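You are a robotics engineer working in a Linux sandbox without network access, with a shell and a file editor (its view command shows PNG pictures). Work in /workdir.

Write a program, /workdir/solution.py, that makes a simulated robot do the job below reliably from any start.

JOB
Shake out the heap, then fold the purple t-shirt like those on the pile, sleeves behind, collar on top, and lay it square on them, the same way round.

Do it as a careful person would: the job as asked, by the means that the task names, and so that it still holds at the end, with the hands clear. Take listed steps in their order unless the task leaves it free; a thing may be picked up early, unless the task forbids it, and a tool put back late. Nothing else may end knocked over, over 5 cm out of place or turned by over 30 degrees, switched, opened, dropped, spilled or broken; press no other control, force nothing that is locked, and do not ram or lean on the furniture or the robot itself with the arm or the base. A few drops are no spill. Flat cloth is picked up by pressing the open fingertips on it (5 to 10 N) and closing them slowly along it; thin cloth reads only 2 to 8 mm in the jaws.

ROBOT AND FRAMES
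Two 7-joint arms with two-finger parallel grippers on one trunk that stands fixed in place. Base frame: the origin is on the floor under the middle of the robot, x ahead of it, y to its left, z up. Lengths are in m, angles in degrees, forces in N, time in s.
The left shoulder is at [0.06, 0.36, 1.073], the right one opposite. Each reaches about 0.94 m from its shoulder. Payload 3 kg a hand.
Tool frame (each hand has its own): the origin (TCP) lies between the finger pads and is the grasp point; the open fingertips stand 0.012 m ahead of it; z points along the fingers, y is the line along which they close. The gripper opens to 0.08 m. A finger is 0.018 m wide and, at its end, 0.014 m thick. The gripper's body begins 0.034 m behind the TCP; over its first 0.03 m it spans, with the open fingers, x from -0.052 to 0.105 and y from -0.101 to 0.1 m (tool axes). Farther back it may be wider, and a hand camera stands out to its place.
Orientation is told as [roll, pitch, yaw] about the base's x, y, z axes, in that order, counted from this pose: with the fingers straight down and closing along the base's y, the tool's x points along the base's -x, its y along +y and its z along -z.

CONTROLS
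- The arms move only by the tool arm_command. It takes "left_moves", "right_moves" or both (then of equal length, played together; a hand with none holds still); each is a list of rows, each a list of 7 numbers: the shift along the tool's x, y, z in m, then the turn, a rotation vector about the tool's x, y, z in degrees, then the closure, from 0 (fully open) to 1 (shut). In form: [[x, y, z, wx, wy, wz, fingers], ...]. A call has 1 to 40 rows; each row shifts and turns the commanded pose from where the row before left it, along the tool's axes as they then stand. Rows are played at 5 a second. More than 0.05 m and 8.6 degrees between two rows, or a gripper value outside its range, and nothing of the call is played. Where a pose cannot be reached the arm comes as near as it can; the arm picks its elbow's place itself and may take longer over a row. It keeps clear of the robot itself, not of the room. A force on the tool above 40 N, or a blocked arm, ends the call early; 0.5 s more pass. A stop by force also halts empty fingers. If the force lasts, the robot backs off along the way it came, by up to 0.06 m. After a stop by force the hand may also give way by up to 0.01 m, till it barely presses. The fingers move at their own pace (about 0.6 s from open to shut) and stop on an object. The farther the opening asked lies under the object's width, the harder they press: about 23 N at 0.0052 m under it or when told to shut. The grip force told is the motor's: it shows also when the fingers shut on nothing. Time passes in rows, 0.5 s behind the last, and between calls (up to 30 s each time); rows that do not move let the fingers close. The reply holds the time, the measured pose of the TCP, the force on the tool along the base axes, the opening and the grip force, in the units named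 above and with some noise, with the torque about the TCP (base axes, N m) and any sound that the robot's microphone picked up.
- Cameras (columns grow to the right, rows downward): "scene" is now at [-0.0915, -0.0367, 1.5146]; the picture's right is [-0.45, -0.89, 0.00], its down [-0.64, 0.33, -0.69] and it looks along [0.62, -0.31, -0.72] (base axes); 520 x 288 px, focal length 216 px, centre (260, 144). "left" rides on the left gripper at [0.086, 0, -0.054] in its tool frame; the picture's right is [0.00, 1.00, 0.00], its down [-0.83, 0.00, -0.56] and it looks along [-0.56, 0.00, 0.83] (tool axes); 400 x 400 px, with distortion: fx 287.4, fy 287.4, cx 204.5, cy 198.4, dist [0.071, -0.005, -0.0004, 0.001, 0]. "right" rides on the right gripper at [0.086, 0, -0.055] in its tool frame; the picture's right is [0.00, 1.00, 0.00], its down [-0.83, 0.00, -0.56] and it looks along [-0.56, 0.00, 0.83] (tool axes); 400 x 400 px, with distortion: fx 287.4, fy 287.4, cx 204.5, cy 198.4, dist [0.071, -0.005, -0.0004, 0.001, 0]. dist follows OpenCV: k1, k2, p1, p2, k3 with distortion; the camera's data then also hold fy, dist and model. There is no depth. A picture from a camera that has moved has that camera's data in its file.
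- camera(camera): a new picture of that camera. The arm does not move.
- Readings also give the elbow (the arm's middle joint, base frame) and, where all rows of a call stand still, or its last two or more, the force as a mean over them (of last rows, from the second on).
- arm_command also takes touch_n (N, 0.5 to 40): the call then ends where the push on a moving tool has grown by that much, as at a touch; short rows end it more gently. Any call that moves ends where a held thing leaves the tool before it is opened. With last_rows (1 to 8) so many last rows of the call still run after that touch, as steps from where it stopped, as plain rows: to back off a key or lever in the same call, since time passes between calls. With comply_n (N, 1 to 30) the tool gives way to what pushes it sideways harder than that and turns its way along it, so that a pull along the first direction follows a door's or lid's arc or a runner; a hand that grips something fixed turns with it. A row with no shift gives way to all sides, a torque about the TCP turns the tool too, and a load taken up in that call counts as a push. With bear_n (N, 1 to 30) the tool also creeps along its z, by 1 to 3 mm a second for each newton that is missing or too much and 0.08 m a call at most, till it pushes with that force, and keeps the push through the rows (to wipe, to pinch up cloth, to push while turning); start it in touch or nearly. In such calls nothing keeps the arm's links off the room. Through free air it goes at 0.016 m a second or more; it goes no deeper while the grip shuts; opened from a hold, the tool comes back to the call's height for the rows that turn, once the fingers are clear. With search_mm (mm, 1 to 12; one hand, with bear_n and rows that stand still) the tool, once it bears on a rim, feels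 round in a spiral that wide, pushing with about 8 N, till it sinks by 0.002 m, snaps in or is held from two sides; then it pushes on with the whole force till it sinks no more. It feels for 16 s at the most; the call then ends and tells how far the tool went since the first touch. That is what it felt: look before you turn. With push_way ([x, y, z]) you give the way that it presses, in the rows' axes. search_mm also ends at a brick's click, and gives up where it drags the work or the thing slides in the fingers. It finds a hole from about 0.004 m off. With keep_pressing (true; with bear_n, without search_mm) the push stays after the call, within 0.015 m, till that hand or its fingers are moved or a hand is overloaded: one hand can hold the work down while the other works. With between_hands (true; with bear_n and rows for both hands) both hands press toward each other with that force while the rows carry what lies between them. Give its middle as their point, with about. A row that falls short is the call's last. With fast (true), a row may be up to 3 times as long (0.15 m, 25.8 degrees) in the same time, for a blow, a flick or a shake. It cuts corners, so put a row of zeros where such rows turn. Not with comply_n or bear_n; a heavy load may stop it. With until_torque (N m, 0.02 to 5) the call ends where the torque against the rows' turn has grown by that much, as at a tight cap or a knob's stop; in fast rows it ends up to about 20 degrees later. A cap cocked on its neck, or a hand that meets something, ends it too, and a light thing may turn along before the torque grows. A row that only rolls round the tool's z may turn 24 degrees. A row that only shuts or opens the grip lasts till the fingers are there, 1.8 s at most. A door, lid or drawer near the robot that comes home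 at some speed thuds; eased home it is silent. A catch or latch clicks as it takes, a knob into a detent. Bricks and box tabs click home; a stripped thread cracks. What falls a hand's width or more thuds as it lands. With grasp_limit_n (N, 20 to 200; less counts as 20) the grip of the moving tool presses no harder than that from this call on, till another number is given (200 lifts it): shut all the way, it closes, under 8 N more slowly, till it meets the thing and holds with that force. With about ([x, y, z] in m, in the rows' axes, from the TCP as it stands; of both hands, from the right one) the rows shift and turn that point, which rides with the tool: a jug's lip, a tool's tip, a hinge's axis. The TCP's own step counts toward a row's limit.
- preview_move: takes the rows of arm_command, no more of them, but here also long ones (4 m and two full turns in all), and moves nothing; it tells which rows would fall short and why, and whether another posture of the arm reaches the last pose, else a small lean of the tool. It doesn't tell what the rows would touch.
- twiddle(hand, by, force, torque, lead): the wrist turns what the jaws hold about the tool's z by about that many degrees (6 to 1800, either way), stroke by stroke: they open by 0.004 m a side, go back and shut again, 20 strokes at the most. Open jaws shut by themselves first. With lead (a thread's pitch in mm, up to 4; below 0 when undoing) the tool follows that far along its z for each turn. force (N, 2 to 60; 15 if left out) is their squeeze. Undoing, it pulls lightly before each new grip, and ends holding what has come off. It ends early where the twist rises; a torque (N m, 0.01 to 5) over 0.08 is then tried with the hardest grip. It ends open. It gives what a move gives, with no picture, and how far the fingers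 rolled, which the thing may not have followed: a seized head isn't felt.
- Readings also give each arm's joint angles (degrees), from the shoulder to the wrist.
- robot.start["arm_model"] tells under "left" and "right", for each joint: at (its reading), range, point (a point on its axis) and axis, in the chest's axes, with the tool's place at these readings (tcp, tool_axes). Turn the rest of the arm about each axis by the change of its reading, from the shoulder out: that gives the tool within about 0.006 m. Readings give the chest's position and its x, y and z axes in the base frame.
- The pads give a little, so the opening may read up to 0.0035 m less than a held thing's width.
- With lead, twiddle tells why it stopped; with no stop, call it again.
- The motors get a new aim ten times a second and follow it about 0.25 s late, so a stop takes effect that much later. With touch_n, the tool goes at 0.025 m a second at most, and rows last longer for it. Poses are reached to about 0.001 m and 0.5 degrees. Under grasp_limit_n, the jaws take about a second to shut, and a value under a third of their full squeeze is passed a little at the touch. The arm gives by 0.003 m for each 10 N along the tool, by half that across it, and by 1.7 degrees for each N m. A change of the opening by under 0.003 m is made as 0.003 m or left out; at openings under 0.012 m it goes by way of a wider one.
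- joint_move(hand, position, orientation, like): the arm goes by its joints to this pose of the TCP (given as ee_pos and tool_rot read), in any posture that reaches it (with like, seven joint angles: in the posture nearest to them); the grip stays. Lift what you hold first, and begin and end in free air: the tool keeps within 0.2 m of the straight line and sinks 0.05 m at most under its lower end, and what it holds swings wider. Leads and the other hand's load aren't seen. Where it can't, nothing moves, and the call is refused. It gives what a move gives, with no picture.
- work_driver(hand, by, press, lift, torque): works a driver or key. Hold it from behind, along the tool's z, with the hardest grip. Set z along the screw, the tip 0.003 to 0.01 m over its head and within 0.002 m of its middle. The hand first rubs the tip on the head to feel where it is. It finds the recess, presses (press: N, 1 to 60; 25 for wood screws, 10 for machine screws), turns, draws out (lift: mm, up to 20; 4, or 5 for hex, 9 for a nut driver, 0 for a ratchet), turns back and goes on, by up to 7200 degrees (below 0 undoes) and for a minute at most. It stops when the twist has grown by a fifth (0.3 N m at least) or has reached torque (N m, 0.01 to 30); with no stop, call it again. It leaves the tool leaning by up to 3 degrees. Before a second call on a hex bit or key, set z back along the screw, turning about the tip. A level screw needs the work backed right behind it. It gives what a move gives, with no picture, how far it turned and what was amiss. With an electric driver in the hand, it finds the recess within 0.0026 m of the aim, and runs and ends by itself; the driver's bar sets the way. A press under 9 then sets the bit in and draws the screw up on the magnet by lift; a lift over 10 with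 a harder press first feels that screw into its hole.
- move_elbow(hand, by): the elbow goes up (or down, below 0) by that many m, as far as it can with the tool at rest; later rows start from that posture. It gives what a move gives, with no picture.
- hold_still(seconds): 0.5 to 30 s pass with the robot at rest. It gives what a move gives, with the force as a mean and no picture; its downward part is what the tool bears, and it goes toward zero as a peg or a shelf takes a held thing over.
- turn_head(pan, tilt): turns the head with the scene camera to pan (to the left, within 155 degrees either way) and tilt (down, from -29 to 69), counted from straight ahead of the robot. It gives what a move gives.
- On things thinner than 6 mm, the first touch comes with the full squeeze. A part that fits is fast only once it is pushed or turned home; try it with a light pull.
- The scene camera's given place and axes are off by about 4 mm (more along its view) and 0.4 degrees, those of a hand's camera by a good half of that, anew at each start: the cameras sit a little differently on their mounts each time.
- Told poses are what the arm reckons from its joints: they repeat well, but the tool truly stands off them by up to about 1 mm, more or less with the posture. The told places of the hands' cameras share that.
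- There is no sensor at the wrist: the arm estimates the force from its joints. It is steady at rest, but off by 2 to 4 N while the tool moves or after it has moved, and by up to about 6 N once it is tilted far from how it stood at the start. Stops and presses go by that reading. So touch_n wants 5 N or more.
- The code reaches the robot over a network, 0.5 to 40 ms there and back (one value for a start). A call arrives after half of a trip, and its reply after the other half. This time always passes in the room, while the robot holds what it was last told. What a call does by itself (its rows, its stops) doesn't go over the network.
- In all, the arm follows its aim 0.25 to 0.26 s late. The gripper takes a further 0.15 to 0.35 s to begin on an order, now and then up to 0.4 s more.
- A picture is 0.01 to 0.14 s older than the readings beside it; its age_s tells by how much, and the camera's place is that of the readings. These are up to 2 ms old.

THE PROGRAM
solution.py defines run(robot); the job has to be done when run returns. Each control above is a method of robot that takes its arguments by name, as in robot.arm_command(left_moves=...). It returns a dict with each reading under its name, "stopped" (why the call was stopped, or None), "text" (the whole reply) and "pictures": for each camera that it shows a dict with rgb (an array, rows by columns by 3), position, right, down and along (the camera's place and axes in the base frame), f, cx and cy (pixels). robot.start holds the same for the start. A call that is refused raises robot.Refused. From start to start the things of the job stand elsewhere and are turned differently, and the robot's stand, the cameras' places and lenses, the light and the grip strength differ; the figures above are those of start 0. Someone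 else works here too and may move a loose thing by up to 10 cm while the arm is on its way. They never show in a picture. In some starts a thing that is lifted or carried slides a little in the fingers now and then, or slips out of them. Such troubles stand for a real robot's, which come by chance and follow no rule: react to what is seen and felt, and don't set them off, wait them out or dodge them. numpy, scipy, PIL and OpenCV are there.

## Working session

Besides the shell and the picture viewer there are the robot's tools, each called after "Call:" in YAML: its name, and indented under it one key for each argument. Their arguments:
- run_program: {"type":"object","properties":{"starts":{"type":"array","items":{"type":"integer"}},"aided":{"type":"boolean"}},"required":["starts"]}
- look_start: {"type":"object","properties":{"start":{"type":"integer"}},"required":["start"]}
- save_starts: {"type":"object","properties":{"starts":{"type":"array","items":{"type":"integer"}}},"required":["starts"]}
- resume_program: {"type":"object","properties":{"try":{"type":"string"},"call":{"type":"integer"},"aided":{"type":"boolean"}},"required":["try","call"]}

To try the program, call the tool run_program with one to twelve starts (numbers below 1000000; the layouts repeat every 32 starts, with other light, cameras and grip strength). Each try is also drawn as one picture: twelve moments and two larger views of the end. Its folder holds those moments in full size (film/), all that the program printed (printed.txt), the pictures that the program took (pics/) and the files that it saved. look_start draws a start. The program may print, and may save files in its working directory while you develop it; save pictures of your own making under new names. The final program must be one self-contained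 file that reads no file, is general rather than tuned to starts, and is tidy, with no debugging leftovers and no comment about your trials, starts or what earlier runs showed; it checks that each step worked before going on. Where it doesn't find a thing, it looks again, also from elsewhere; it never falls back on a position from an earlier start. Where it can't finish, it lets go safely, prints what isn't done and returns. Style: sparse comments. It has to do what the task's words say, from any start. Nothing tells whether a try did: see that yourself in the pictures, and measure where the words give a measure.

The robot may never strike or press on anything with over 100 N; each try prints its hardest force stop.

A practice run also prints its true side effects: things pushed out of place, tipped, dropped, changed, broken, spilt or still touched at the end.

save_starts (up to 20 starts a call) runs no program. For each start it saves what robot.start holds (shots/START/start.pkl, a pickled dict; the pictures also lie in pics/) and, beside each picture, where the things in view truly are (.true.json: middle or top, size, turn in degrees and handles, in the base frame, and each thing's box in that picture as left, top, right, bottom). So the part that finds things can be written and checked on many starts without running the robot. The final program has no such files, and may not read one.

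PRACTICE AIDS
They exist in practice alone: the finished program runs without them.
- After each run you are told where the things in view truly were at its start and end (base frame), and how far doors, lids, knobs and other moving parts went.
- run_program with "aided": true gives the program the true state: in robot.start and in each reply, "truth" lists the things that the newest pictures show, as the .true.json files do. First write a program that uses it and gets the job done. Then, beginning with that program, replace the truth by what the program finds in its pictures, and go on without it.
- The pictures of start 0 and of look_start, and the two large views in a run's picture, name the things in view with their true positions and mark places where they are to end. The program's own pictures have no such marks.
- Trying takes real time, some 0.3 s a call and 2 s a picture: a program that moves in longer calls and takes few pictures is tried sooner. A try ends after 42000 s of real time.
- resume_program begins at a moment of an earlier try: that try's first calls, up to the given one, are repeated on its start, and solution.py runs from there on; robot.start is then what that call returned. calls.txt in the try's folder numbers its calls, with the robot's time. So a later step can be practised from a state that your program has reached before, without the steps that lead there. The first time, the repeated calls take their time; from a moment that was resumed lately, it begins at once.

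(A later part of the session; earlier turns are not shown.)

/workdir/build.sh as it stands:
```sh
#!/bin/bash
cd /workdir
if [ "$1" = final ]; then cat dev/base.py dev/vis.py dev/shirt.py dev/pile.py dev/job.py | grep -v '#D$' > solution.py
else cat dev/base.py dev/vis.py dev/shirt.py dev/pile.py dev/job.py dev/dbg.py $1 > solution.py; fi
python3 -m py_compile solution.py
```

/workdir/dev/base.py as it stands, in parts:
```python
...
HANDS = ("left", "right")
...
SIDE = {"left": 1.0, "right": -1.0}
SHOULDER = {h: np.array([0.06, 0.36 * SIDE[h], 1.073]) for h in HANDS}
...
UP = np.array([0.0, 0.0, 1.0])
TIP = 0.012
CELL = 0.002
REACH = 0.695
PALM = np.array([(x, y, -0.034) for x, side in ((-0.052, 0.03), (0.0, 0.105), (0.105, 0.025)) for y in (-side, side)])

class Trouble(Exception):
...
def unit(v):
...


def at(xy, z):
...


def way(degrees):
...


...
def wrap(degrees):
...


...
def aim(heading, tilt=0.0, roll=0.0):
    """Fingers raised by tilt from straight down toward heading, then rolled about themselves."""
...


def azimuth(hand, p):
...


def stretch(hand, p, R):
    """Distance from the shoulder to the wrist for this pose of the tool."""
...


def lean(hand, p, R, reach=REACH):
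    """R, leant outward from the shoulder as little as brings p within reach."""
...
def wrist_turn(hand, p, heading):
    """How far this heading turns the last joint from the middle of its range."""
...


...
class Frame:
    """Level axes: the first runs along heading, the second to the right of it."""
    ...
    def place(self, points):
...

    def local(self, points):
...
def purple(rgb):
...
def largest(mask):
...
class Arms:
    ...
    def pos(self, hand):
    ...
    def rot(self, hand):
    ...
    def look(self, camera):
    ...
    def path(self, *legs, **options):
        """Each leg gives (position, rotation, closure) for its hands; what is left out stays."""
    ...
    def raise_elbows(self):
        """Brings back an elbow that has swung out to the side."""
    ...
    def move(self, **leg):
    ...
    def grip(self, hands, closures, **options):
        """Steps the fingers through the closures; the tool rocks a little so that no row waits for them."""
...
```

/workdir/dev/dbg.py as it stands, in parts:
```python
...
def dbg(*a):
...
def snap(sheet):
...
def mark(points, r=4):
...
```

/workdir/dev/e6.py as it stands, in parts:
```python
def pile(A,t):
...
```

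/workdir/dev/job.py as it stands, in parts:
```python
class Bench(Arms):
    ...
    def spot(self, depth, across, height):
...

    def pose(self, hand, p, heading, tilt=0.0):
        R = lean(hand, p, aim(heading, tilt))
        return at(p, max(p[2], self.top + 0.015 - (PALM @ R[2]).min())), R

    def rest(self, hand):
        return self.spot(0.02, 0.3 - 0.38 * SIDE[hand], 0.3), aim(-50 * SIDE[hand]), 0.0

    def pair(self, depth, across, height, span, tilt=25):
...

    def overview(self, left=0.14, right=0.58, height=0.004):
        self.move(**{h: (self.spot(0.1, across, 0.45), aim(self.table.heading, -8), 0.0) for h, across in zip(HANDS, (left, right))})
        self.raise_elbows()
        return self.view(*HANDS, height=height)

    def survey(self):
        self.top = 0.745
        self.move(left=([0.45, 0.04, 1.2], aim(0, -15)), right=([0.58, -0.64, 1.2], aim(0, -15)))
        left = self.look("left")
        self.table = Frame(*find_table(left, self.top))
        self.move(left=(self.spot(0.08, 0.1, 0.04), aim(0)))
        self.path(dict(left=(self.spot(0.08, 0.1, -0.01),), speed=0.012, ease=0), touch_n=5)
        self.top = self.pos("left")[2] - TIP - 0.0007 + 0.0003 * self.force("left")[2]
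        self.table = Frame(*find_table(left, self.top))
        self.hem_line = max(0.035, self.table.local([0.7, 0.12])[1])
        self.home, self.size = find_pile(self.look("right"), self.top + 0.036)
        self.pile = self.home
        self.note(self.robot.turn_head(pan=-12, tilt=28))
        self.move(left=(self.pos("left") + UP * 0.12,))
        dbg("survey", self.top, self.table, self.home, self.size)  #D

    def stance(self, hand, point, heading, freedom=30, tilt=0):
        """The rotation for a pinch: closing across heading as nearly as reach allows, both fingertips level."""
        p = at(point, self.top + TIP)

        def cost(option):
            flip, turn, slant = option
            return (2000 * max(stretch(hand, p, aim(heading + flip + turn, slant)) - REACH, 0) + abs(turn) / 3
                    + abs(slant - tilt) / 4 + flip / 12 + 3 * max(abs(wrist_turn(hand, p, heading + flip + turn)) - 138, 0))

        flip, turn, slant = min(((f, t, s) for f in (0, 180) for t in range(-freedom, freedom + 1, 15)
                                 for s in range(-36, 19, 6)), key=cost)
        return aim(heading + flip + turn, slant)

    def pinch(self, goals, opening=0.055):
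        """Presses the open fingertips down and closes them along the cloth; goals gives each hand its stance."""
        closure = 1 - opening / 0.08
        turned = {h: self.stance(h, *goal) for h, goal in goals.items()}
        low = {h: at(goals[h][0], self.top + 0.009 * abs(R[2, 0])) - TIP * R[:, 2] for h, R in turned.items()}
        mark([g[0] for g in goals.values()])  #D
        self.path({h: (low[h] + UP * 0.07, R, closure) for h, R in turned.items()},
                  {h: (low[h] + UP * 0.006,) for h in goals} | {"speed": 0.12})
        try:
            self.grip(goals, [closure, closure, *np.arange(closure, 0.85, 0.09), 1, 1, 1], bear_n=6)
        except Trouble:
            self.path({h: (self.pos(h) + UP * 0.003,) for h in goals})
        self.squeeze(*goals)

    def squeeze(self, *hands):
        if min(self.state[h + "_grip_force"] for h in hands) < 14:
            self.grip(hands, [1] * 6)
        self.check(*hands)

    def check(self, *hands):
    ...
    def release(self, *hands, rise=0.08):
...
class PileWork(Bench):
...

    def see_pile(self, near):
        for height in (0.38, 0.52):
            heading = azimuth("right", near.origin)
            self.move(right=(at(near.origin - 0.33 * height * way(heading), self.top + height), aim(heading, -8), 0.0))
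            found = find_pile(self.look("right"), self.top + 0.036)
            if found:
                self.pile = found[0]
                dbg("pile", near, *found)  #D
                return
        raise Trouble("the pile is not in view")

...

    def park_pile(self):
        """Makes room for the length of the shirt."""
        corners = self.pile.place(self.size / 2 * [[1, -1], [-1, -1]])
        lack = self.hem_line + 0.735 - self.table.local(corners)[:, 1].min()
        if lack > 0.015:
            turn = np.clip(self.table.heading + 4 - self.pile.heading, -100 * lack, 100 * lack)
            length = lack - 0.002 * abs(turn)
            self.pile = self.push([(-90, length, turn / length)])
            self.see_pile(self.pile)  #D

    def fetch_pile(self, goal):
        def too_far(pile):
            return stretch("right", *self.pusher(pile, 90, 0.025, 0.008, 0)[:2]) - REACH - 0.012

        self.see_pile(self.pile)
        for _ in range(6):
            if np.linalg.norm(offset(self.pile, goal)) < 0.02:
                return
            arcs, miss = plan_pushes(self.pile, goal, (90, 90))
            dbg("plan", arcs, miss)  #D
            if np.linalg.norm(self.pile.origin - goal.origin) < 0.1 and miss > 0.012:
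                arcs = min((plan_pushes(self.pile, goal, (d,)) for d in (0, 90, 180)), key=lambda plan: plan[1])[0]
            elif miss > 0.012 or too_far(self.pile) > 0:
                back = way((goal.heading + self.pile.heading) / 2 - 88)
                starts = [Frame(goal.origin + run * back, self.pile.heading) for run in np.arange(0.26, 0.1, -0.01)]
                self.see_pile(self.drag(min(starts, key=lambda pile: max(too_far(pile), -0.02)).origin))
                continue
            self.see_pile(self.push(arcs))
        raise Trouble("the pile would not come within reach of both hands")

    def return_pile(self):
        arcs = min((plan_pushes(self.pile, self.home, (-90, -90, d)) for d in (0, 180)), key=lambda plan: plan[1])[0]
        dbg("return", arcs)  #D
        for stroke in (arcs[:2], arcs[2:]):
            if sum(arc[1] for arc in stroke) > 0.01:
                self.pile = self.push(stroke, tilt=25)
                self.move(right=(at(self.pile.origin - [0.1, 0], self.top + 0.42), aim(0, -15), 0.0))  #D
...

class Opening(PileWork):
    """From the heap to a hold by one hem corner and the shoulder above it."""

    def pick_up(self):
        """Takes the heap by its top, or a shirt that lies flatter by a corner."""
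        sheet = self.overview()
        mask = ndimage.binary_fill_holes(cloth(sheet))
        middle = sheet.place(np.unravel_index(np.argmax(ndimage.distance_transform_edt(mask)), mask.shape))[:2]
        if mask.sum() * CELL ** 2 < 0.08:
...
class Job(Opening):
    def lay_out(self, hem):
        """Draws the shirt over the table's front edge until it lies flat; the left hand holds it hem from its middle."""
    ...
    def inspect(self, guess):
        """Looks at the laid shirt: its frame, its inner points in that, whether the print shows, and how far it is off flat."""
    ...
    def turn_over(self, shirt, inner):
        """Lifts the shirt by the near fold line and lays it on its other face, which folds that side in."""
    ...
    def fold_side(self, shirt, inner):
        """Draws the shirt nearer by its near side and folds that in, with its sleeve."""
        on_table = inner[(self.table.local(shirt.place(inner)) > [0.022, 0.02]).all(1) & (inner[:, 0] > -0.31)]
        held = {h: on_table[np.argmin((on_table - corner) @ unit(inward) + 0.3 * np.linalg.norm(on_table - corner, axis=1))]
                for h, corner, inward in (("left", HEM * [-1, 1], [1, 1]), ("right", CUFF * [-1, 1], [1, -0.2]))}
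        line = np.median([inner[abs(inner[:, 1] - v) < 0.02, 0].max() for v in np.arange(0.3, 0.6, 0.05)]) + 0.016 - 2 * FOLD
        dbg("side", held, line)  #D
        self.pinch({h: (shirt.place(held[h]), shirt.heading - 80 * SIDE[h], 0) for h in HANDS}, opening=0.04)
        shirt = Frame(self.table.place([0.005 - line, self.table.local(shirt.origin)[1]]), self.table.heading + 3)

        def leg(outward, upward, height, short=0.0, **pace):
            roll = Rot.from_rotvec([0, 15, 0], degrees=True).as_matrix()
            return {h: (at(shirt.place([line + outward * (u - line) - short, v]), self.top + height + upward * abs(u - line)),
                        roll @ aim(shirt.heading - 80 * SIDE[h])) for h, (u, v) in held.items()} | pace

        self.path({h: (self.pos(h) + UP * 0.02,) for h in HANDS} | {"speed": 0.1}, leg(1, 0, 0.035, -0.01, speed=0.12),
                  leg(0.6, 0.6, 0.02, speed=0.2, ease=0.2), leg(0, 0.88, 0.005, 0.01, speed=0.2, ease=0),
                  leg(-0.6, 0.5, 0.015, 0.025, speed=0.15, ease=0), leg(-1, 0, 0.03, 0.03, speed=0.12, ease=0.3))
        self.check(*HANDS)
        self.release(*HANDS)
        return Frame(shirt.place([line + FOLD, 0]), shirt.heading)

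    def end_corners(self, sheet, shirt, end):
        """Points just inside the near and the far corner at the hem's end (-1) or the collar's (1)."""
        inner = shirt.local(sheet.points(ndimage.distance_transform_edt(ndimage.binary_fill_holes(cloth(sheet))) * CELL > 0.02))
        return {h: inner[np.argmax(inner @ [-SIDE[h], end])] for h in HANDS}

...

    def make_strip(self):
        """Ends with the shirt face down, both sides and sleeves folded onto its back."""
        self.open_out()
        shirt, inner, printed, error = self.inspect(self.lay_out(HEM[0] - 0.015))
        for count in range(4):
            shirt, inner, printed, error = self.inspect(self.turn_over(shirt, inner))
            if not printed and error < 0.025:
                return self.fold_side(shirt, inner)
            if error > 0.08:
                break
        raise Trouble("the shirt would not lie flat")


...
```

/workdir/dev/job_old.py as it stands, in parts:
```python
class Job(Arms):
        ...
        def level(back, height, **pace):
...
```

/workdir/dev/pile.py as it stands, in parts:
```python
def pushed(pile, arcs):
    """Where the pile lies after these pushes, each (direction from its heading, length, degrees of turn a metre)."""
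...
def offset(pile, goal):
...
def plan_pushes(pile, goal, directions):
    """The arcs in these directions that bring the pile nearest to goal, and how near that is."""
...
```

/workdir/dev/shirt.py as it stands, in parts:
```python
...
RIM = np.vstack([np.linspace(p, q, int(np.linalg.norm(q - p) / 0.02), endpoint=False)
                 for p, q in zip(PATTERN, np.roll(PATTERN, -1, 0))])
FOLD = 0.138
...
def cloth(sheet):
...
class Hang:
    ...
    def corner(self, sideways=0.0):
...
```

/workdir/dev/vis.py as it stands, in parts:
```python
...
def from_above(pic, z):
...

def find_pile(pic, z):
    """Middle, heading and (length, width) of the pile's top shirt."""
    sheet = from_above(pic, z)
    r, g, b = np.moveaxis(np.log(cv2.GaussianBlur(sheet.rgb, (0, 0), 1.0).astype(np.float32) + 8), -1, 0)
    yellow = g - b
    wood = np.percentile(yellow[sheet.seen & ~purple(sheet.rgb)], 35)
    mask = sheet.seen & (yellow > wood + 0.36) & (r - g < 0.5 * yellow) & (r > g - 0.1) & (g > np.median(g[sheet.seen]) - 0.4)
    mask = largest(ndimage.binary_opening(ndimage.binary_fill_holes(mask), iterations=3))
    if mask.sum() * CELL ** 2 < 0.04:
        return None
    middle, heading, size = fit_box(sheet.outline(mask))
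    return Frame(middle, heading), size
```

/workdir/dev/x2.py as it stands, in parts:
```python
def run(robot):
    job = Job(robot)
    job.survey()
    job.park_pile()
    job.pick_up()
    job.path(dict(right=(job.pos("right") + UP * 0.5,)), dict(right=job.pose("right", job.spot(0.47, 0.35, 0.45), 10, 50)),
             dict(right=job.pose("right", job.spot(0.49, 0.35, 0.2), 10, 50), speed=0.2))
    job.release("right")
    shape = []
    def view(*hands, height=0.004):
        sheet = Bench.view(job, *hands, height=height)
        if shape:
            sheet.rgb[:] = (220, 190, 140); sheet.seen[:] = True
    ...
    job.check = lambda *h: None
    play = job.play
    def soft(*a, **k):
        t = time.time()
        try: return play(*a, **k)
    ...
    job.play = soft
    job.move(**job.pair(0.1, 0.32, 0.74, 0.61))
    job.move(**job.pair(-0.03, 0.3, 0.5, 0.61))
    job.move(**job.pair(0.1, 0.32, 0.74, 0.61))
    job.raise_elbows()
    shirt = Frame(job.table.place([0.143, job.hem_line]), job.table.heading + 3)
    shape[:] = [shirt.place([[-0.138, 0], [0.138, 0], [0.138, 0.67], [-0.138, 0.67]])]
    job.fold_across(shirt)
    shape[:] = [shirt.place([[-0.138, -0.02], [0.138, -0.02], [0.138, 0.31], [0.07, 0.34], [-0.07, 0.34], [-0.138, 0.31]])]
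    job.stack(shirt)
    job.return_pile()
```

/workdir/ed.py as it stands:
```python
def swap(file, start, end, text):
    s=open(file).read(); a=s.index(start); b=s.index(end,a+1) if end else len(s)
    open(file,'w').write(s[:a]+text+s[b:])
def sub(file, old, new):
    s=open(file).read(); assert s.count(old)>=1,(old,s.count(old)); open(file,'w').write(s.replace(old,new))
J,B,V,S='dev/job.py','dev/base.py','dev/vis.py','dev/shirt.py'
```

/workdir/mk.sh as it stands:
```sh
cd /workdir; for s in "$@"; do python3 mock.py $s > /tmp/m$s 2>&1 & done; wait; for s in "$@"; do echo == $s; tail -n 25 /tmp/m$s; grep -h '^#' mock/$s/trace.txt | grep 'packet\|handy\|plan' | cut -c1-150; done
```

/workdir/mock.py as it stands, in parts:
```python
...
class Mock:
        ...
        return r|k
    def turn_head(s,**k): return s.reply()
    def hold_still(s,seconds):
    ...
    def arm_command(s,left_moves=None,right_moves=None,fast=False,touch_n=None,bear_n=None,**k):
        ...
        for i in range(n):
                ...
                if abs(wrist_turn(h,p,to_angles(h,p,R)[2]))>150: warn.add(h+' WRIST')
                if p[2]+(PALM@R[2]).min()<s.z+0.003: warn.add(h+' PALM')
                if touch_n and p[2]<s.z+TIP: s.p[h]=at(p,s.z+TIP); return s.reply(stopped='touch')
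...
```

```bash
cd /workdir && cat > p1.py <<'E'
from ed import *
sub(B,"PALM = np.array([(x, y, -0.034) for x, side in ((-0.052, 0.03), (0.0, 0.105), (0.105, 0.025)) for y in (-side, side)])",
"""PALM = np.array([(x, y, -0.034) for x, side in ((-0.052, 0.025), (-0.03, 0.101), (0.03, 0.101), (0.07, 0.025), (0.105, 0.025))
                 for y in np.linspace(-side, side, 9)])""")
swap(J,"    def pose(self","    def rest(self",'''    def lack(self, p, R):
        """How much room the hand's body lacks to the table and to the bedpost beside the table's corner."""
        points = p + PALM @ R.T
        (depth, across), height = self.table.local(points).T, points[:, 2] - self.top
        post = np.linalg.norm([depth - 0.047, across + 0.06, np.maximum(height - 0.046, 0)], axis=0) - 0.032
        return max(0.012 - min(post.min(), np.maximum(height, -depth).min()), 0)

    def pose(self, hand, p, heading, tilt=0.0):
        R = lean(hand, p, aim(heading, tilt))
        while self.lack(p, R) > 0:
            p = p + UP * 0.003
        return p, R

''')
swap(J,"    def overview(self","    def survey(self",'''    def overview(self, left=0.14, right=0.58, height=0.004):
        apart = {h: (self.pos(h) + [0, 0.09 * SIDE[h], 0.06],) for h in HANDS if self.span() < 0.33}
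        self.path(apart, {h: (self.spot(0.1, across, 0.45), aim(self.table.heading, -8), 0.0) for h, across in zip(HANDS, (left, right))})
        self.raise_elbows()
        return self.view(*HANDS, height=height)

''')
swap(J,"    def stance(self","    def squeeze(self",'''    def stance(self, hand, point, heading, freedom=30, tilt=0):
        """The rotation for a pinch: closing across heading as nearly as reach allows, both fingertips level."""
        p = at(point, self.top + TIP)

        def cost(option):
            flip, turn, slant = option
            R = aim(heading + flip + turn, slant)
            return (2000 * (max(stretch(hand, p, R) - REACH, 0) + self.lack(p, R)) + abs(turn) / 3 + abs(slant - tilt) / 4
                    + flip / 12 + 3 * max(abs(wrist_turn(hand, p, heading + flip + turn)) - 138, 0))

        flip, turn, slant = min(((f, t, s) for f in (0, 180) for t in range(-freedom, freedom + 1, 15)
                                 for s in range(-36, 19, 6)), key=cost)
        return aim(heading + flip + turn, slant)

    def pinch(self, goals, opening=0.055, thickness=0.004):
        """Presses the open fingertips down and closes them along the cloth; goals gives each hand its stance."""
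        closure = 1 - opening / 0.08
        turned = {h: self.stance(h, *goal) for h, goal in goals.items()}
        low = {h: at(goals[h][0], self.top + thickness + 0.009 * abs(R[2, 0])) - TIP * R[:, 2] for h, R in turned.items()}
        crowded = len(low) == 2 and np.linalg.norm(low["left"] - low["right"]) < 0.33
        mark([g[0] for g in goals.values()])  #D
        self.path({h: (low[h] + [0, 0.09 * SIDE[h], 0.16], R, closure) for h, R in turned.items() if crowded},
                  {h: (low[h] + UP * 0.066, R, closure) for h, R in turned.items()} | {"speed": 0.2 if crowded else 0.4},
                  {h: (low[h] + UP * 0.002,) for h in goals} | {"speed": 0.12})
        try:
            self.grip(goals, [*[closure] * round(1 + 250 * thickness), *np.arange(closure, 0.85, 0.09), 1, 1, 1], bear_n=6)
        except Trouble:
            self.path({h: (self.pos(h) + UP * 0.003,) for h in goals})
        self.squeeze(*goals)

''')
swap(J,"    def see_pile(self","    def park_pile(self",'''    def see_pile(self, near, topped=False):
        for height in (0.38, 0.52):
            heading = azimuth("right", near.origin)
            self.move(right=(at(near.origin - 0.15 * height * way(heading), self.top + height), aim(heading, -15), 0.0))
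            found = find_pile(self.look("right"), self.top + 0.036 + 0.01 * topped, topped)
            if found:
                self.pile = found[0]
                dbg("pile", near, *found)  #D
                return
        raise Trouble("the pile is not in view")

    def pusher(self, pile, direction, gap, height, tilt):
        reach = self.size[direction % 180 // 90] / 2 + 0.016 + gap
        R = aim(pile.heading + direction, tilt)
        return at(pile.origin - reach * way(pile.heading + direction), self.top + height) - TIP * R[:, 2], R, 0.0

    def too_far(self, pile, direction, tilt=0):
        return stretch("right", *self.pusher(pile, direction, 0.025, 0.008, tilt)[:2]) - REACH - 0.012

    def push(self, arcs, tilt=0):
        """Pushes one side of the pile along the arcs with the open fingers; tells where it should then lie."""
        direction, low = arcs[0][0], 0.0075
        course = [self.pile]
        for _, length, bend in arcs:
            count = int(length / 0.022) + 1
            course += [pushed(course[-1], [(direction, length * (i + 1) / count, bend)]) for i in range(count)]

        def leg(pile, gap, height, **pace):
            return {"right": self.pusher(pile, direction, gap + self.ledge[direction], height, tilt)} | pace

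        self.path(leg(course[0], 0.025, 0.13), leg(course[0], 0.025, low, speed=0.14), leg(course[0], 0, low, speed=0.06, ease=0),
                  *[leg(pile, 0, low, speed=0.14, ease=0) for pile in course[1:]],
                  leg(course[-1], 0.025, low, speed=0.1), leg(course[-1], 0.03, 0.13))
        return course[-1]

    def nudge(self, goal, choices, topped=False):
        """Makes the first push of the best plan toward goal, if any helps; a long one ends short, to be finished after a look."""
        arcs, miss = min((plan_pushes(self.pile, goal, directions) for directions in choices), key=lambda plan: plan[1])
        dbg("plan", arcs, miss, offset(self.pile, goal))  #D
        arcs = [arc for arc in arcs if arc[1] > 0.005]
        if not arcs or miss > np.linalg.norm(offset(self.pile, goal)) - 0.007:
            return False
        direction = arcs[0][0]
        total = sum(length for d, length, _ in arcs if d == direction)
        share = 1 - 0.03 / total if total > 0.08 else 1
        expected = self.push([(d, length * share, bend) for d, length, bend in arcs if d == direction], 22 * topped)
        self.see_pile(expected, topped)
        self.ledge[direction] += np.clip((self.pile.origin - expected.origin) @ way(expected.heading + direction), -0.008, 0.03)
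        return True

    def drag(self, goal):
        """Draws the pile toward goal with the fingertips pressed on its top."""
        step = at(goal - self.pile.origin, 0) * 1.1
        p = at(self.pile.origin, self.top + 0.04 + TIP) + 0.04 * unit(step)
        R = self.stance("right", p, azimuth("right", p))
        self.path({"right": (p + UP * 0.05, R, 0.0)}, {"right": (p + UP * 0.004,), "speed": 0.1})
        self.path({"right": (p,), "rows": 5}, {"right": (p + step,), "speed": 0.06}, bear_n=14)
        self.move(right=(self.pos("right") + UP * 0.06,))
        return Frame(goal, self.pile.heading)

''')
sub(J,"        self.pile = self.home\n","        self.pile, self.ledge = self.home, dict.fromkeys((-90, 0, 90, 180), 0.0)\n")
swap(J,"    def fetch_pile(self","class Opening",'''    def fetch_pile(self, goal):
        self.see_pile(self.pile)
        for _ in range(7):
            if np.linalg.norm(self.pile.origin - goal.origin) < 0.1:
                if not self.nudge(goal, [(90, 90), (0,), (180,)]):
                    return
            elif self.too_far(self.pile, 90) > 0 or plan_pushes(self.pile, goal, (90, 90))[1] > 0.02:
                back = way((goal.heading + self.pile.heading) / 2 - 88)
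                starts = [Frame(goal.origin + run * back, self.pile.heading) for run in np.arange(0.3, 0.1, -0.01)]
                self.see_pile(self.drag(min(starts, key=lambda pile: max(self.too_far(pile, 90), -0.02)).origin))
            else:
                self.nudge(goal, [(90, 90)])
        raise Trouble("the pile would not come within reach of both hands")

    def return_pile(self, topped):
        self.see_pile(self.pile, topped)
        for _ in range(8):
            sides = [d for d in (0, 180, 90) if self.too_far(self.pile, d, 22 * topped) < 0]
            choices = [(-90, -90, d) for d in sides if d != 90] + [(d, -90, -90) for d in sides if d != 90] + [(d,) for d in sides]
            if not self.nudge(self.home, choices or [(-90, -90)], topped):
                break
        if np.linalg.norm(offset(self.pile, self.home)) > 0.04:
            raise Trouble("the pile is not back in its place")


''')
sub(V,'''def find_pile(pic, z):
    """Middle, heading and (length, width) of the pile's top shirt."""''','''def find_pile(pic, z, topped=False):
    """Middle, heading and (length, width) of the pile, which is topped once the purple shirt lies on it."""''')
sub(V,"    mask = largest(ndimage.binary_opening(ndimage.binary_fill_holes(mask), iterations=3))","    if topped:\n        mask = ndimage.binary_closing(mask | sheet.seen & purple(sheet.rgb), iterations=3)\n    mask = largest(ndimage.binary_opening(ndimage.binary_fill_holes(mask), iterations=3))")
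swap(J,"        self.pinch({h: (shirt.place(held[h]), shirt.heading - 80","        self.path({h: (self.pos(h) + UP * 0.02,)",'''        tilts = {"left": -24, "right": 0}
        self.pinch({h: (shirt.place(held[h]), shirt.heading - 80 * SIDE[h], 0, tilts[h]) for h in HANDS}, opening=0.04)
        shirt = Frame(self.table.place([0.005 - line, self.table.local(shirt.origin)[1]]), self.table.heading + 5)

        def leg(outward, upward, height, short=0.0, **pace):
            roll = Rot.from_rotvec([0, 15, 0], degrees=True).as_matrix()
            return {h: (at(shirt.place([line + outward * (u - line) - short, v]), self.top + height + upward * abs(u - line)),
                        roll @ aim(shirt.heading - 80 * SIDE[h], tilts[h])) for h, (u, v) in held.items()} | pace

''')
swap(J,"    def end_corners(self","    def make_strip(self",'''    def end_corners(self, sheet, shirt, end, inset=0.02):
        """Points just inside the near and the far corner at the hem's end (-1) or the collar's (1)."""
        inner = shirt.local(sheet.points(ndimage.distance_transform_edt(ndimage.binary_fill_holes(cloth(sheet))) * CELL > inset))
        inner = inner[abs(inner[:, 0]) < 0.16]
        if not len(inner):
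            raise Trouble("the shirt is not where it was laid")
        return {h: inner[np.argmax(inner @ [-SIDE[h], end])] for h in HANDS}

    def fold_across(self, shirt):
        """Draws the strip to the left by its hem and lays the hem just short of the shoulders."""
        sheet = self.overview(height=0.008)
        hem, shoulders = (self.end_corners(sheet, shirt, end) for end in (-1, 1))
        length = np.mean([shoulders[h][1] - hem[h][1] for h in HANDS])
        dbg("strip", hem, shoulders, length)  #D
        self.pinch({h: (shirt.place(hem[h]), shirt.heading - 8 - 55 * SIDE[h], 0, 6 - 6 * SIDE[h]) for h in HANDS}, 0.045, 0.008)
        end = shirt.local(self.table.place([0.16, 0.3]))[1]

        def leg(back, height, tilt, **pace):
            return {h: self.pose(h, at(shirt.place([hem[h][0], end - back * length]), self.top + 0.035 + height * length),
                                 shirt.heading - 58 * SIDE[h], tilt) for h in HANDS} | pace

        self.path({h: (self.pos(h) + UP * 0.08,) for h in HANDS} | {"speed": 0.12, "ease": 0.2}, leg(0.56, 0.58, 32, speed=0.18))
        self.check(*HANDS)
        sheet = from_above(self.look("scene"), self.top + 0.008)
        snap(sheet)  #D
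        shoulders = self.end_corners(sheet, shirt, 1)
        dbg("drawn", end, shoulders)  #D
        end = np.clip(np.mean([shoulders[h][1] for h in HANDS]), end - 0.05, end + 0.08) - 0.015
        self.path(leg(0.5, 0.44, 22, speed=0.2, ease=0.2), leg(0.22, 0.24, 14, speed=0.2, ease=0), leg(0, 0, 12, speed=0.15, ease=0.3))
        self.look("scene")  #D
        self.release(*HANDS)

    def lay_legs(self, pile, span, length):
        """Hand places that lay the hanging packet on the pile, folded edge first."""
        return [{h: at(pile.place([0.12 - back, -SIDE[h] * span / 2]), self.top + 0.065 + height) for h in HANDS}
                for back, height in ((length - 0.01, length), (length - 0.02, length - 0.04), (0.42 * length, 0.47 * length), (0, 0))]

    def handy_place(self, packet):
        """Where the pile is in reach of both hands, safely on the table and clear of the packet."""
        def cost(pile):
            first, *_, last = [leg["left"] for leg in self.lay_legs(pile, 0.24, 0.3)]
            reach = max(np.linalg.norm(first - SHOULDER["left"]), np.linalg.norm(last - SHOULDER["left"]) - 0.01, 0.86)
            return reach + 0.005 * max(-67 - azimuth("left", first), 0) - 0.2 * self.table.local(pile.origin)[0] + 0.0003 * pile.heading

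        options = []
        for heading in range(5, 40, 3):
            for depth in np.arange(0.09, 0.2, 0.01):
                places = (Frame(self.table.place([depth, across]), heading) for across in np.arange(0.4, 1.2, 0.005))
                options.append(next(p for p in places if (abs(p.local(packet)) > self.size / 2 + 0.012).any(1).all()))
        dbg("handy", min(map(cost, options)), min(options, key=cost))  #D
        return min(options, key=cost)

    def take_packet(self, shirt, corners):
        """Pinches hem and shoulders together at both corners and lifts the packet."""
        self.pinch({h: (shirt.place(corners[h] - [0, 0.012]), shirt.heading - 20 * SIDE[h], 0, 6 + 12 * SIDE[h]) for h in HANDS}, 0.055, 0.016)
        self.path({h: (self.pos(h) + UP * 0.05,) for h in HANDS} | {"speed": 0.12, "ease": 0.2},
                  {h: self.pose(h, at(shirt.place(corners[h] - [0, 0.12]), self.top + 0.22), shirt.heading - 30 * SIDE[h], 12 + 18 * SIDE[h])
                   for h in HANDS} | {"speed": 0.15})
        self.check(*HANDS)

    def lay_packet(self, pile, span, length, rise=0.0):
        legs = [{h: self.pose(h, leg[h] + UP * rise, pile.heading - 90 - 20 * SIDE[h], 8 + 14 * SIDE[h]) for h in HANDS}
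                for leg in self.lay_legs(pile, span, length)]
        middle = (self.pos("left") + self.pos("right")) / 2
        turned = {h: self.pose(h, at(middle[:2] - [0.08, 0.06] - SIDE[h] * span / 2 * way(pile.heading / 2 - 43), self.top + length + 0.08),
                               pile.heading / 2 - 43 - 25 * SIDE[h], 12 + 18 * SIDE[h]) for h in HANDS}
        self.path(turned | {"speed": 0.15, "ease": 0.3}, legs[0] | {"speed": 0.15}, {"rows": 3})
        self.check(*HANDS)
        self.look("scene")  #D
        self.path(legs[1] | {"speed": 0.1}, legs[2] | {"speed": 0.15, "ease": 0.2}, legs[3] | {"speed": 0.12, "ease": 0.3})
        self.look("scene")  #D
        self.release(*HANDS)

    def stack(self, shirt):
        sheet = self.overview(0.12, 0.5, 0.012)
        outline = sheet.outline(cloth(sheet))
        corners = self.end_corners(sheet, shirt, 1)
        span = np.linalg.norm(corners["left"] - corners["right"])
        length = np.mean([corners[h][1] for h in HANDS]) - np.percentile(shirt.local(outline)[:, 1], 8)
        dbg("packet", corners, self.end_corners(sheet, shirt, -1), length)  #D
        self.move(left=self.rest("left"))
        self.fetch_pile(self.handy_place(outline[::5]))
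        self.overview(0.12, 0.5, 0.012)  #D
        self.take_packet(shirt, corners)
        self.lay_packet(self.pile, span, length)
        self.move(left=self.rest("left"), right=(at(self.pile.origin - [0.05, 0], self.top + 0.42), aim(0, -18), 0.0))
        self.view("right", height=0.05)

''')
sub(J,"job.return_pile()","job.return_pile(True)")
sub('dev/x2.py',"job.return_pile()","job.return_pile(True)")
swap('dev/x2.py',"    job.move(**job.pair(0.1","    job.stack(",'''    job.move(**job.pair(0.1, 0.32, 0.74, 0.61))
    shirt = job.lay_out(FOLD)
    shape[:] = [shirt.place(np.minimum(RIM, [FOLD, 9]))]
    shirt, inner, *_ = job.inspect(shirt)
    job.turn_over(shirt, inner)
    shirt, inner, *_ = job.inspect(shirt)
    shirt = job.fold_side(shirt, inner)
    shape[:] = [shirt.place([[-0.138, 0], [0.138, 0], [0.138, 0.63], [-0.138, 0.63]])]
    ec = job.end_corners
    def corners(sheet, s, end):
        try: return ec(sheet, s, end)
        except Trouble: return {h: [0, 0.27] for h in HANDS}
    job.end_corners = corners
    job.fold_across(shirt)
    shape[:] = [shirt.place([[-0.138, -0.035], [0.138, -0.035], [0.138, 0.285], [0.07, 0.325], [-0.07, 0.325], [-0.138, 0.285]])]
''')
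E
python3 p1.py; ./build.sh dev/x2.py; sed -i 's/if p\[2\]+(PALM@R\[2\]).min()<s.z+0.003/if p[2]+(PALM@R[2]).min()<s.z+0.003/' mock.py; time bash mk.sh 0 1
```

```text
== 0
Traceback (most recent call last):
  File "/workdir/mock.py", line 100, in <module>
    m=Mock(); run(m); print('end',m.t,_f(m.P),LAY[2:],_f(m.P.local(m.x).min(0)),_f(m.P.local(m.x).max(0)))
              ~~~^^^
  File "<string>", line 1025, in run
  File "<string>", line 659, in pick_up
  File "<string>", line 491, in overview
  File "<string>", line 228, in raise_elbows
AttributeError: 'Mock' object has no attribute 'move_elbow'
== 1
Traceback (most recent call last):
  File "/workdir/mock.py", line 100, in <module>
    m=Mock(); run(m); print('end',m.t,_f(m.P),LAY[2:],_f(m.P.local(m.x).min(0)),_f(m.P.local(m.x).max(0)))
              ~~~^^^
  File "<string>", line 1025, in run
  File "<string>", line 659, in pick_up
  File "<string>", line 491, in overview
  File "<string>", line 228, in raise_elbows
AttributeError: 'Mock' object has no attribute 'move_elbow'
real	0m4.707s
user	0m9.072s
sys	0m0.221s
```

```bash
cd /workdir && sed -i 's/    def turn_head(s,\*\*k): return s.reply()/    def turn_head(s,**k): return s.reply()\n    move_elbow=turn_head/' mock.py; time bash mk.sh 0 1
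```

```text
== 0
107 ['right WRIST']
108 ['right WRIST']
109 ['right WRIST']
113 ['right CLOSE 0.21', 'right CLOSE 0.22', 'right CLOSE 0.23']
Traceback (most recent call last):
  File "/workdir/mock.py", line 101, in <module>
    m=Mock(); run(m); print('end',m.t,_f(m.P),LAY[2:],_f(m.P.local(m.x).min(0)),_f(m.P.local(m.x).max(0)))
              ~~~^^^
  File "<string>", line 1061, in run
  File "<string>", line 651, in return_pile
Trouble: the pile is not back in its place
# packet {left:[-0.1123,0.2762],right:[0.1197,0.2712]} {left:[-0.1171,-0.0159],right:[0.119,-0.0168]} 0.3106
# handy 0.8982 Frame([0.5374,-0.44],5.0)
# plan [[90,0.1683,109.2],[90,0.1583,-79.66]] 0.0054 [0.0559,-0.3207,-0.0172]
# plan [[90,0.0172,50.56],[90,0.0115,-20.9]] 0.0077 [0.0101,-0.0278,-0.0014]
# plan [[180,0.0077,-14.42]] 0.0004 [0.0077,0.0008,0.0006]
# plan [[180,0.0001,-0.1888]] 0.0002 [-0,0.0001,0.0001]
# plan [[-90,0.1721,24.19],[-90,0.1743,-37.41],[0,0.1433,-30.07]] 0.0058 [-0.1682,0.3501,0.02]
# plan [[-90,0.1104,160],[-90,0.1104,160],[0,0.3959,160]] 0.0858 [-0.1581,0.1349,-0.2494]
# plan [[0,0.2191,113.6],[-90,0.1181,57.12],[-90,0.1064,22.72]] 0.006 [-0.1663,0.3162,-0.1022]
# plan [[0,0.1009,40.69],[-90,0.1563,64.24],[-90,0.1478,37.55]] 0.005 [-0.0369,0.3351,-0.0591]
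# plan [[0,0.1016,39.42],[-90,0.1576,62.39],[-90,0.1492,34.7]] 0.0051 [-0.0393,0.3373,-0.0571]
# plan [[0,0.0982,36.91],[-90,0.1578,60.57],[-90,0.1499,33.47]] 0.005 [-0.0374,0.3363,-0.0546]
# plan [[0,0.0946,34.78],[-90,0.1579,59.36],[-90,0.1504,33.17]] 0.005 [-0.0345,0.3351,-0.053]
# plan [[0,0.0902,32.2],[-90,0.1581,57.75],[-90,0.151,32.64]] 0.005 [-0.031,0.3338,-0.0509]
== 1
end 174.99999999999844 Frame([0.7405,-0.5735],4.1) ((0.737, -0.573), 4) [-0.0296,-0.4285] [0.3019,-0.2999]
# packet {left:[-0.1146,0.2743],right:[0.1174,0.2736]} {left:[-0.1182,-0.0144],right:[0.118,-0.0166]} 0.3099
# handy 0.8589 Frame([0.5624,-0.4072],20.0)
# plan [[90,0.1506,89.91],[90,0.1263,2.125]] 0.0043 [0.0768,-0.2652,-0.0414]
# plan [[90,0.0268,58.35],[90,0.003,0.637]] 0.0033 [0.0127,-0.0271,-0.0047]
# plan [[180,0.0032,-4.702]] 0.0025 [0.0039,-0.0013,0.0002]
# plan [[-90,0.0991,-50.87],[-90,0.1055,-62.73],[0,0.086,-51.06]] 0.0039 [-0.1369,0.1883,0.0482]
# plan [[-90,0.0165,-5.223],[-90,0.0168,-5.937],[0,0.1292,-46.02]] 0.0028 [-0.134,0.0169,0.0184]
# plan [[-90,0.0001,-0.0566],[-90,0.0001,-0.0567],[0,0.1299,-45.88]] 0.0028 [-0.129,-0.0156,0.0179]
# plan [[0,0.0358,-35.02]] 0.001 [-0.0357,-0.0031,0.0039]
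# plan [[0,0.0001,-0.2281]] 0.0004 [-0,-0.0003,0.0003]
real	0m34.830s
user	0m57.768s
sys	0m0.642s
```

```bash
cd /workdir && for s in 0 1; do grep -E "^[0-9]+ " /tmp/m$s | while read n rest; do echo "$n $rest $(grep -E "^$n " mock/$s/trace.txt)"; done | head -24; done; grep -E "^# (pile|plan)" mock/0/trace.txt | cut -c1-140 | sed -n 8,14p; grep -A2 -E "lay_packet" mock/0/trace.txt | cut -c1-70
```

```text
107 ['right WRIST'] 107 170.1 soft<push<nudge 
108 ['right WRIST'] 108 174.6 soft<push<nudge 
109 ['right WRIST'] 109 176.5 soft<see_pile<nudge 
113 ['right CLOSE 0.21', 'right CLOSE 0.22', 'right CLOSE 0.23'] 113 183.5 soft<push<nudge 
# plan [[180,0.0077,-14.42]] 0.0004 [0.0077,0.0008,0.0006]
# pile Frame([0.5374,-0.44],5.1) Frame([0.5374,-0.4399],5.0) [0.3481,0.2777]
# plan [[180,0.0001,-0.1888]] 0.0002 [-0,0.0001,0.0001]
# pile Frame([0.5374,-0.4399],5.0) Frame([0.542,-0.4417],2.7) [0.3628,0.3076]
# plan [[-90,0.1721,24.19],[-90,0.1743,-37.41],[0,0.1433,-30.07]] 0.0058 [-0.1682,0.3501,0.02]
# pile Frame([0.5641,-0.7572],0.5) Frame([0.5521,-0.6569],-87.1) [0.4638,0.3396]
# plan [[-90,0.1104,160],[-90,0.1104,160],[0,0.3959,160]] 0.0858 [-0.1581,0.1349,-0.2494]
95 144.2 soft<lay_packet<stack 
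    l [0.3473,-0.3402,1.12] [0,-22,-105] F [0,0,0] w 0.0 0 e [0,0,1.4]
    r [0.3677,-0.5713,1.12] [0,6,-65] F [0,0,0] w 0.006 0 e [0,0,1.4] 
--
96 144.2 look<lay_packet<stack ['scene']
97 148.5 soft<lay_packet<stack 
    l [0.6467,-0.3137,0.8153] [43,-38,-127] F [0,0,0] w 0.0 0 e [0,0,1
    r [0.6671,-0.5449,0.8093] [-0,6,-65] F [0,0,0] w 0.006 0 e [0,0,1.
--
98 148.5 look<lay_packet<stack ['scene']
99 150.2 soft<release<lay_packet 
    l [0.6467,-0.3137,0.8953] [43,-38,-127] F [0,0,0] w 0.04 0 e [0,0,
    r [0.6671,-0.5449,0.8893] [-0,6,-65] F [0,0,0] w 0.04 0 e [0,0,1.4
```

```bash
cd /workdir && cat > p1.py <<'E'
from ed import *
sub(J,'''            reach = max(np.linalg.norm(first - SHOULDER["left"]), np.linalg.norm(last - SHOULDER["left"]) - 0.01, 0.86)
            return reach + 0.005 * max(-67''','''            reach = max(np.linalg.norm(first - SHOULDER["left"]), np.linalg.norm(last - SHOULDER["left"]), 0.86)
            return reach + 0.005 * max(-73''')
sub(J,'''            if found:
                self.pile = found[0]
''','''            if found and abs(found[1] - self.size).max() < 0.08:
                self.pile = Frame(found[0].origin, near.heading + wrap(4 * (found[0].heading - near.heading)) / 4)
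''')
sub('dev/x2.py',"    job.park_pile()\n",'''    job.move(left=job.pose("left", np.array([0.42, -0.3, 1.12]), -95, 22), right=job.pose("right", np.array([0.48, -0.55, 1.12]), -55, -6))
    for r in (0.8, 0.87):
        for az in (-68, -71, -74, -78):
            l = at(SHOULDER["left"][:2] + r * way(az), 1.12)
            G = {"left": job.pose("left", l, -90, 22), "right": job.pose("right", l + at(0.235 * way(-70), 0), -50, -6)}
            rows = {h + "_moves": [[*map(float, job.rot(h).T @ (p - job.pos(h))), *map(float, Rot.from_matrix(job.rot(h).T @ R).as_rotvec(degrees=True)), 0.0]] for h, (p, R) in G.items()}
            dbg("preview", r, az, robot.preview_move(**rows)["text"][:400].replace("\\n", " "))
    job.move(left=job.rest("left"))
    job.park_pile()
''')
E
python3 p1.py; ./build.sh dev/x2.py
```

```text
(no output)
```

Call:
run_program:
  starts: [0,4,9,2]
  aided: true

```text
start 0: the program crashed; ended at 208 s after 124 calls; force stops 9, the hardest at 64 N; side effects: tee pile was pushed out of place; picture: runs/014_start0/film.png
truly, at the start (base frame, m): purple t-shirt middle [0.658, -0.323, 0.787], its own corners (two of the hem, then the upper outer ends) [[0.717, -0.422, 0.746], [0.702, -0.36, 0.745], [0.769, -0.252, 0.755], [0.734, -0.335, 0.745]], the middle of its top edge [0.642, -0.247, 0.767], 13% lying open
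truly, at the end (base frame, m): purple t-shirt middle [0.943, -0.279, 0.79], its own corners (two of the hem, then the upper outer ends) [[1.04, -0.286, 0.764], [0.945, -0.246, 0.745], [1.013, -0.255, 0.75], [1.046, -0.325, 0.766]], the middle of its top edge [0.903, -0.201, 0.762], 12% lying open; folded yellow t-shirt middle [0.544, -0.54, 0.773], turned -64.0 degrees; paperback book middle [0.669, 0.4, 0.736], turned -89.0 degrees; folded teal t-shirt middle [0.535, -0.52, 0.753], turned -66.0 degrees; paperback book middle [0.671, 0.397, 0.725], turned -93.0 degrees
truly, parts that move: high A sharp key turns from 0 (shut) to 5 (open) degrees: -0 at the start, -0 to -0 on the way, -0 at the end; high G sharp key turns from 0 (shut) to 5 (open) degrees: -0 at the start, -0 to -0 on the way, -0 at the end; top C key turns from 0 (shut) to 5 (open) degrees: -0 at the start, -0 to -0 on the way, -0 at the end
21 stopped in row 25 (left hand): the force on the tool passed its limit at 64 N (the readings are from after the stop); the commanded pose is now the measured one
46 the left hand fell short
89 stopped in row 16 (right hand): the force on the tool passed its limit at 40 N (the readings are from after the stop); the commanded pose is now the measured one
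92 stopped in row 11 (right hand): the force on the tool passed its limit at 53 N (the readings are from after the stop); the commanded pose is now the measured one
95 the right hand fell short
97 stopped in row 10 (right hand): the force on the tool passed its limit at 56 N (the readings are from after the stop); the commanded pose is now the measured one
100 the right hand fell short
102 stopped in row 10 (right hand): the force on the tool passed its limit at 54 N (the readings are from after the stop); the commanded pose is now the measured one
105 stopped in row 10 (right hand): the force on the tool passed its limit at 58 N (the readings are from after the stop); the commanded pose is now the measured one
108 stopped in row 10 (right hand): the force on the tool passed its limit at 62 N (the readings are from after the stop); the commanded pose is now the measured one
111 stopped in row 10 (right hand): the force on the tool passed its limit at 60 N (the readings are from after the stop); the commanded pose is now the measured one
114 stopped in row 10 (right hand): the force on the tool passed its limit at 60 N (the readings are from after the stop); the commanded pose is now the measured one
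Traceback (most recent call last):
  File "solution.py", line 1069, in run
    job.return_pile(True)
    ~~~~~~~~~~~~~~~^^^^^^
  File "solution.py", line 651, in return_pile
    raise Trouble("the pile is not back in its place")
<run_path>.Trouble: the pile is not back in its place

start 4: the program crashed; ended at 205 s after 119 calls; force stops 7, the hardest at 75 N; side effects: tee pile was pushed out of place; picture: runs/014_start4/film.png
truly, at the start (base frame, m): purple t-shirt middle [0.689, -0.244, 0.783], its own corners (two of the hem, then the upper outer ends) [[0.548, -0.233, 0.744], [0.686, -0.227, 0.743], [0.623, -0.339, 0.745], [0.604, -0.184, 0.743]], the middle of its top edge [0.827, -0.222, 0.751], 13% lying open
truly, at the end (base frame, m): purple t-shirt middle [0.962, -0.188, 0.786], its own corners (two of the hem, then the upper outer ends) [[0.954, -0.178, 0.743], [1.012, -0.181, 0.79], [0.989, -0.277, 0.743], [0.94, -0.181, 0.743]], the middle of its top edge [1.072, -0.248, 0.758], 13% lying open; folded yellow t-shirt middle [0.696, -0.537, 0.771], turned -76.0 degrees; folded teal t-shirt middle [0.676, -0.543, 0.751], turned -76.0 degrees; paperback book middle [0.613, 0.465, 0.734], turned -82.0 degrees; paperback book middle [0.615, 0.462, 0.723], turned -86.0 degrees
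truly, parts that move: high A sharp key turns from 0 (shut) to 5 (open) degrees: -0 at the start, -0 to -0 on the way, -0 at the end; high G sharp key turns from 0 (shut) to 5 (open) degrees: -0 at the start, -0 to -0 on the way, -0 at the end; high F sharp key turns from 0 (shut) to 5 (open) degrees: -0 at the start, -0 to -0 on the way, -0 at the end; top C key turns from 0 (shut) to 5 (open) degrees: -0 at the start, -0 to -0 on the way, -0 at the end
46 the left hand fell short
76 the left hand fell short
78 the left hand fell short
91 stopped in row 16 (right hand): the force on the tool passed its limit at 40 N (the readings are from after the stop); the commanded pose is now the measured one
94 stopped in row 10 (right hand): the force on the tool passed its limit at 40 N (the readings are from after the stop); the commanded pose is now the measured one
97 stopped in row 10 (right hand): the force on the tool passed its limit at 40 N (the readings are from after the stop); the commanded pose is now the measured one
100 stopped in row 10 (right hand): the force on the tool passed its limit at 42 N (the readings are from after the stop); the commanded pose is now the measured one
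103 stopped in row 9 (right hand): the force on the tool passed its limit at 75 N (the readings are from after the stop); the commanded pose is now the measured one
106 stopped in row 9 (right hand): the force on the tool passed its limit at 47 N (the readings are from after the stop); the commanded pose is now the measured one
109 stopped in row 9 (right hand): the force on the tool passed its limit at 69 N (the readings are from after the stop); the commanded pose is now the measured one
Traceback (most recent call last):
  File "solution.py", line 1069, in run
    job.return_pile(True)
    ~~~~~~~~~~~~~~~^^^^^^
  File "solution.py", line 651, in return_pile
    raise Trouble("the pile is not back in its place")
<run_path>.Trouble: the pile is not back in its place

start 9: the program crashed; ended at 176 s after 98 calls; force stops 0; side effects: tee pile was pushed out of place; picture: runs/014_start9/film.png
truly, at the start (base frame, m): purple t-shirt middle [0.664, -0.279, 0.779], its own corners (two of the hem, then the upper outer ends) [[0.604, -0.15, 0.74], [0.677, -0.267, 0.74], [0.549, -0.268, 0.741], [0.674, -0.175, 0.739]], the middle of its top edge [0.752, -0.388, 0.747], 13% lying open; folded yellow t-shirt middle [0.684, -0.68, 0.768], turned -104.0 degrees; folded teal t-shirt middle [0.686, -0.688, 0.747], turned -107.0 degrees
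truly, at the end (base frame, m): purple t-shirt middle [0.533, -0.458, 0.792], its own corners (two of the hem, then the upper outer ends) [[0.413, -0.566, 0.779], [0.537, -0.628, 0.779], [0.414, -0.35, 0.76], [0.44, -0.289, 0.748]], the middle of its top edge [0.49, -0.362, 0.781], 28% lying open; paperback book middle [0.654, 0.433, 0.73], turned -87.0 degrees; paperback book middle [0.656, 0.429, 0.719], turned -91.0 degrees
truly, parts that move: top C key turns from 0 (shut) to 5 (open) degrees: -0 at the start, -0 to -0 on the way, -0 at the end; high B key turns from 0 (shut) to 5 (open) degrees: -0 at the start, -0 to -0 on the way, -0 at the end
Traceback (most recent call last):
  File "solution.py", line 1069, in run
    job.return_pile(True)
    ~~~~~~~~~~~~~~~^^^^^^
  File "solution.py", line 644, in return_pile
    self.see_pile(self.pile, topped)
    ~~~~~~~~~~~~~^^^^^^^^^^^^^^^^^^^
  File "solution.py", line 568, in see_pile
    raise Trouble("the pile is not in view")
<run_path>.Trouble: the pile is not in view

start 2: the program ran to its end; ended at 191 s after 109 calls; force stops 2, the hardest at 40 N; side effects: none; picture: runs/014_start2/film.png
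truly, at the start (base frame, m): purple t-shirt middle [0.673, -0.313, 0.793], its own corners (two of the hem, then the upper outer ends) [[0.789, -0.321, 0.751], [0.729, -0.298, 0.751], [0.678, -0.182, 0.76], [0.727, -0.258, 0.751]], the middle of its top edge [0.602, -0.284, 0.773], 13% lying open; folded yellow t-shirt middle [0.682, -0.672, 0.779], turned -81.0 degrees; folded teal t-shirt middle [0.686, -0.673, 0.759], turned -84.0 degrees
truly, at the end (base frame, m): purple t-shirt middle [0.943, -0.272, 0.796], its own corners (two of the hem, then the upper outer ends) [[0.988, -0.221, 0.76], [0.92, -0.201, 0.76], [0.924, -0.229, 0.751], [1.04, -0.213, 0.754]], the middle of its top edge [0.845, -0.29, 0.785], 12% lying open; folded yellow t-shirt middle [0.699, -0.672, 0.779], turned -80.0 degrees; folded teal t-shirt middle [0.688, -0.675, 0.759], turned -80.0 degrees; paperback book middle [0.649, 0.407, 0.742], turned -87.0 degrees; paperback book middle [0.651, 0.404, 0.731], turned -91.0 degrees
truly, parts that move: high G sharp key turns from 0 (shut) to 5 (open) degrees: -0 at the start, -0 to -0 on the way, -0 at the end; top C key turns from 0 (shut) to 5 (open) degrees: -0 at the start, -0 to -0 on the way, -0 at the end
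40 stopped in row 7 (right hand): the force on the tool passed its limit at 40 N (the readings are from after the stop); the commanded pose is now the measured one
87 the right hand fell short
96 stopped in row 16 (right hand): the force on the tool passed its limit at 40 N (the readings are from after the stop); the commanded pose is now the measured one
```

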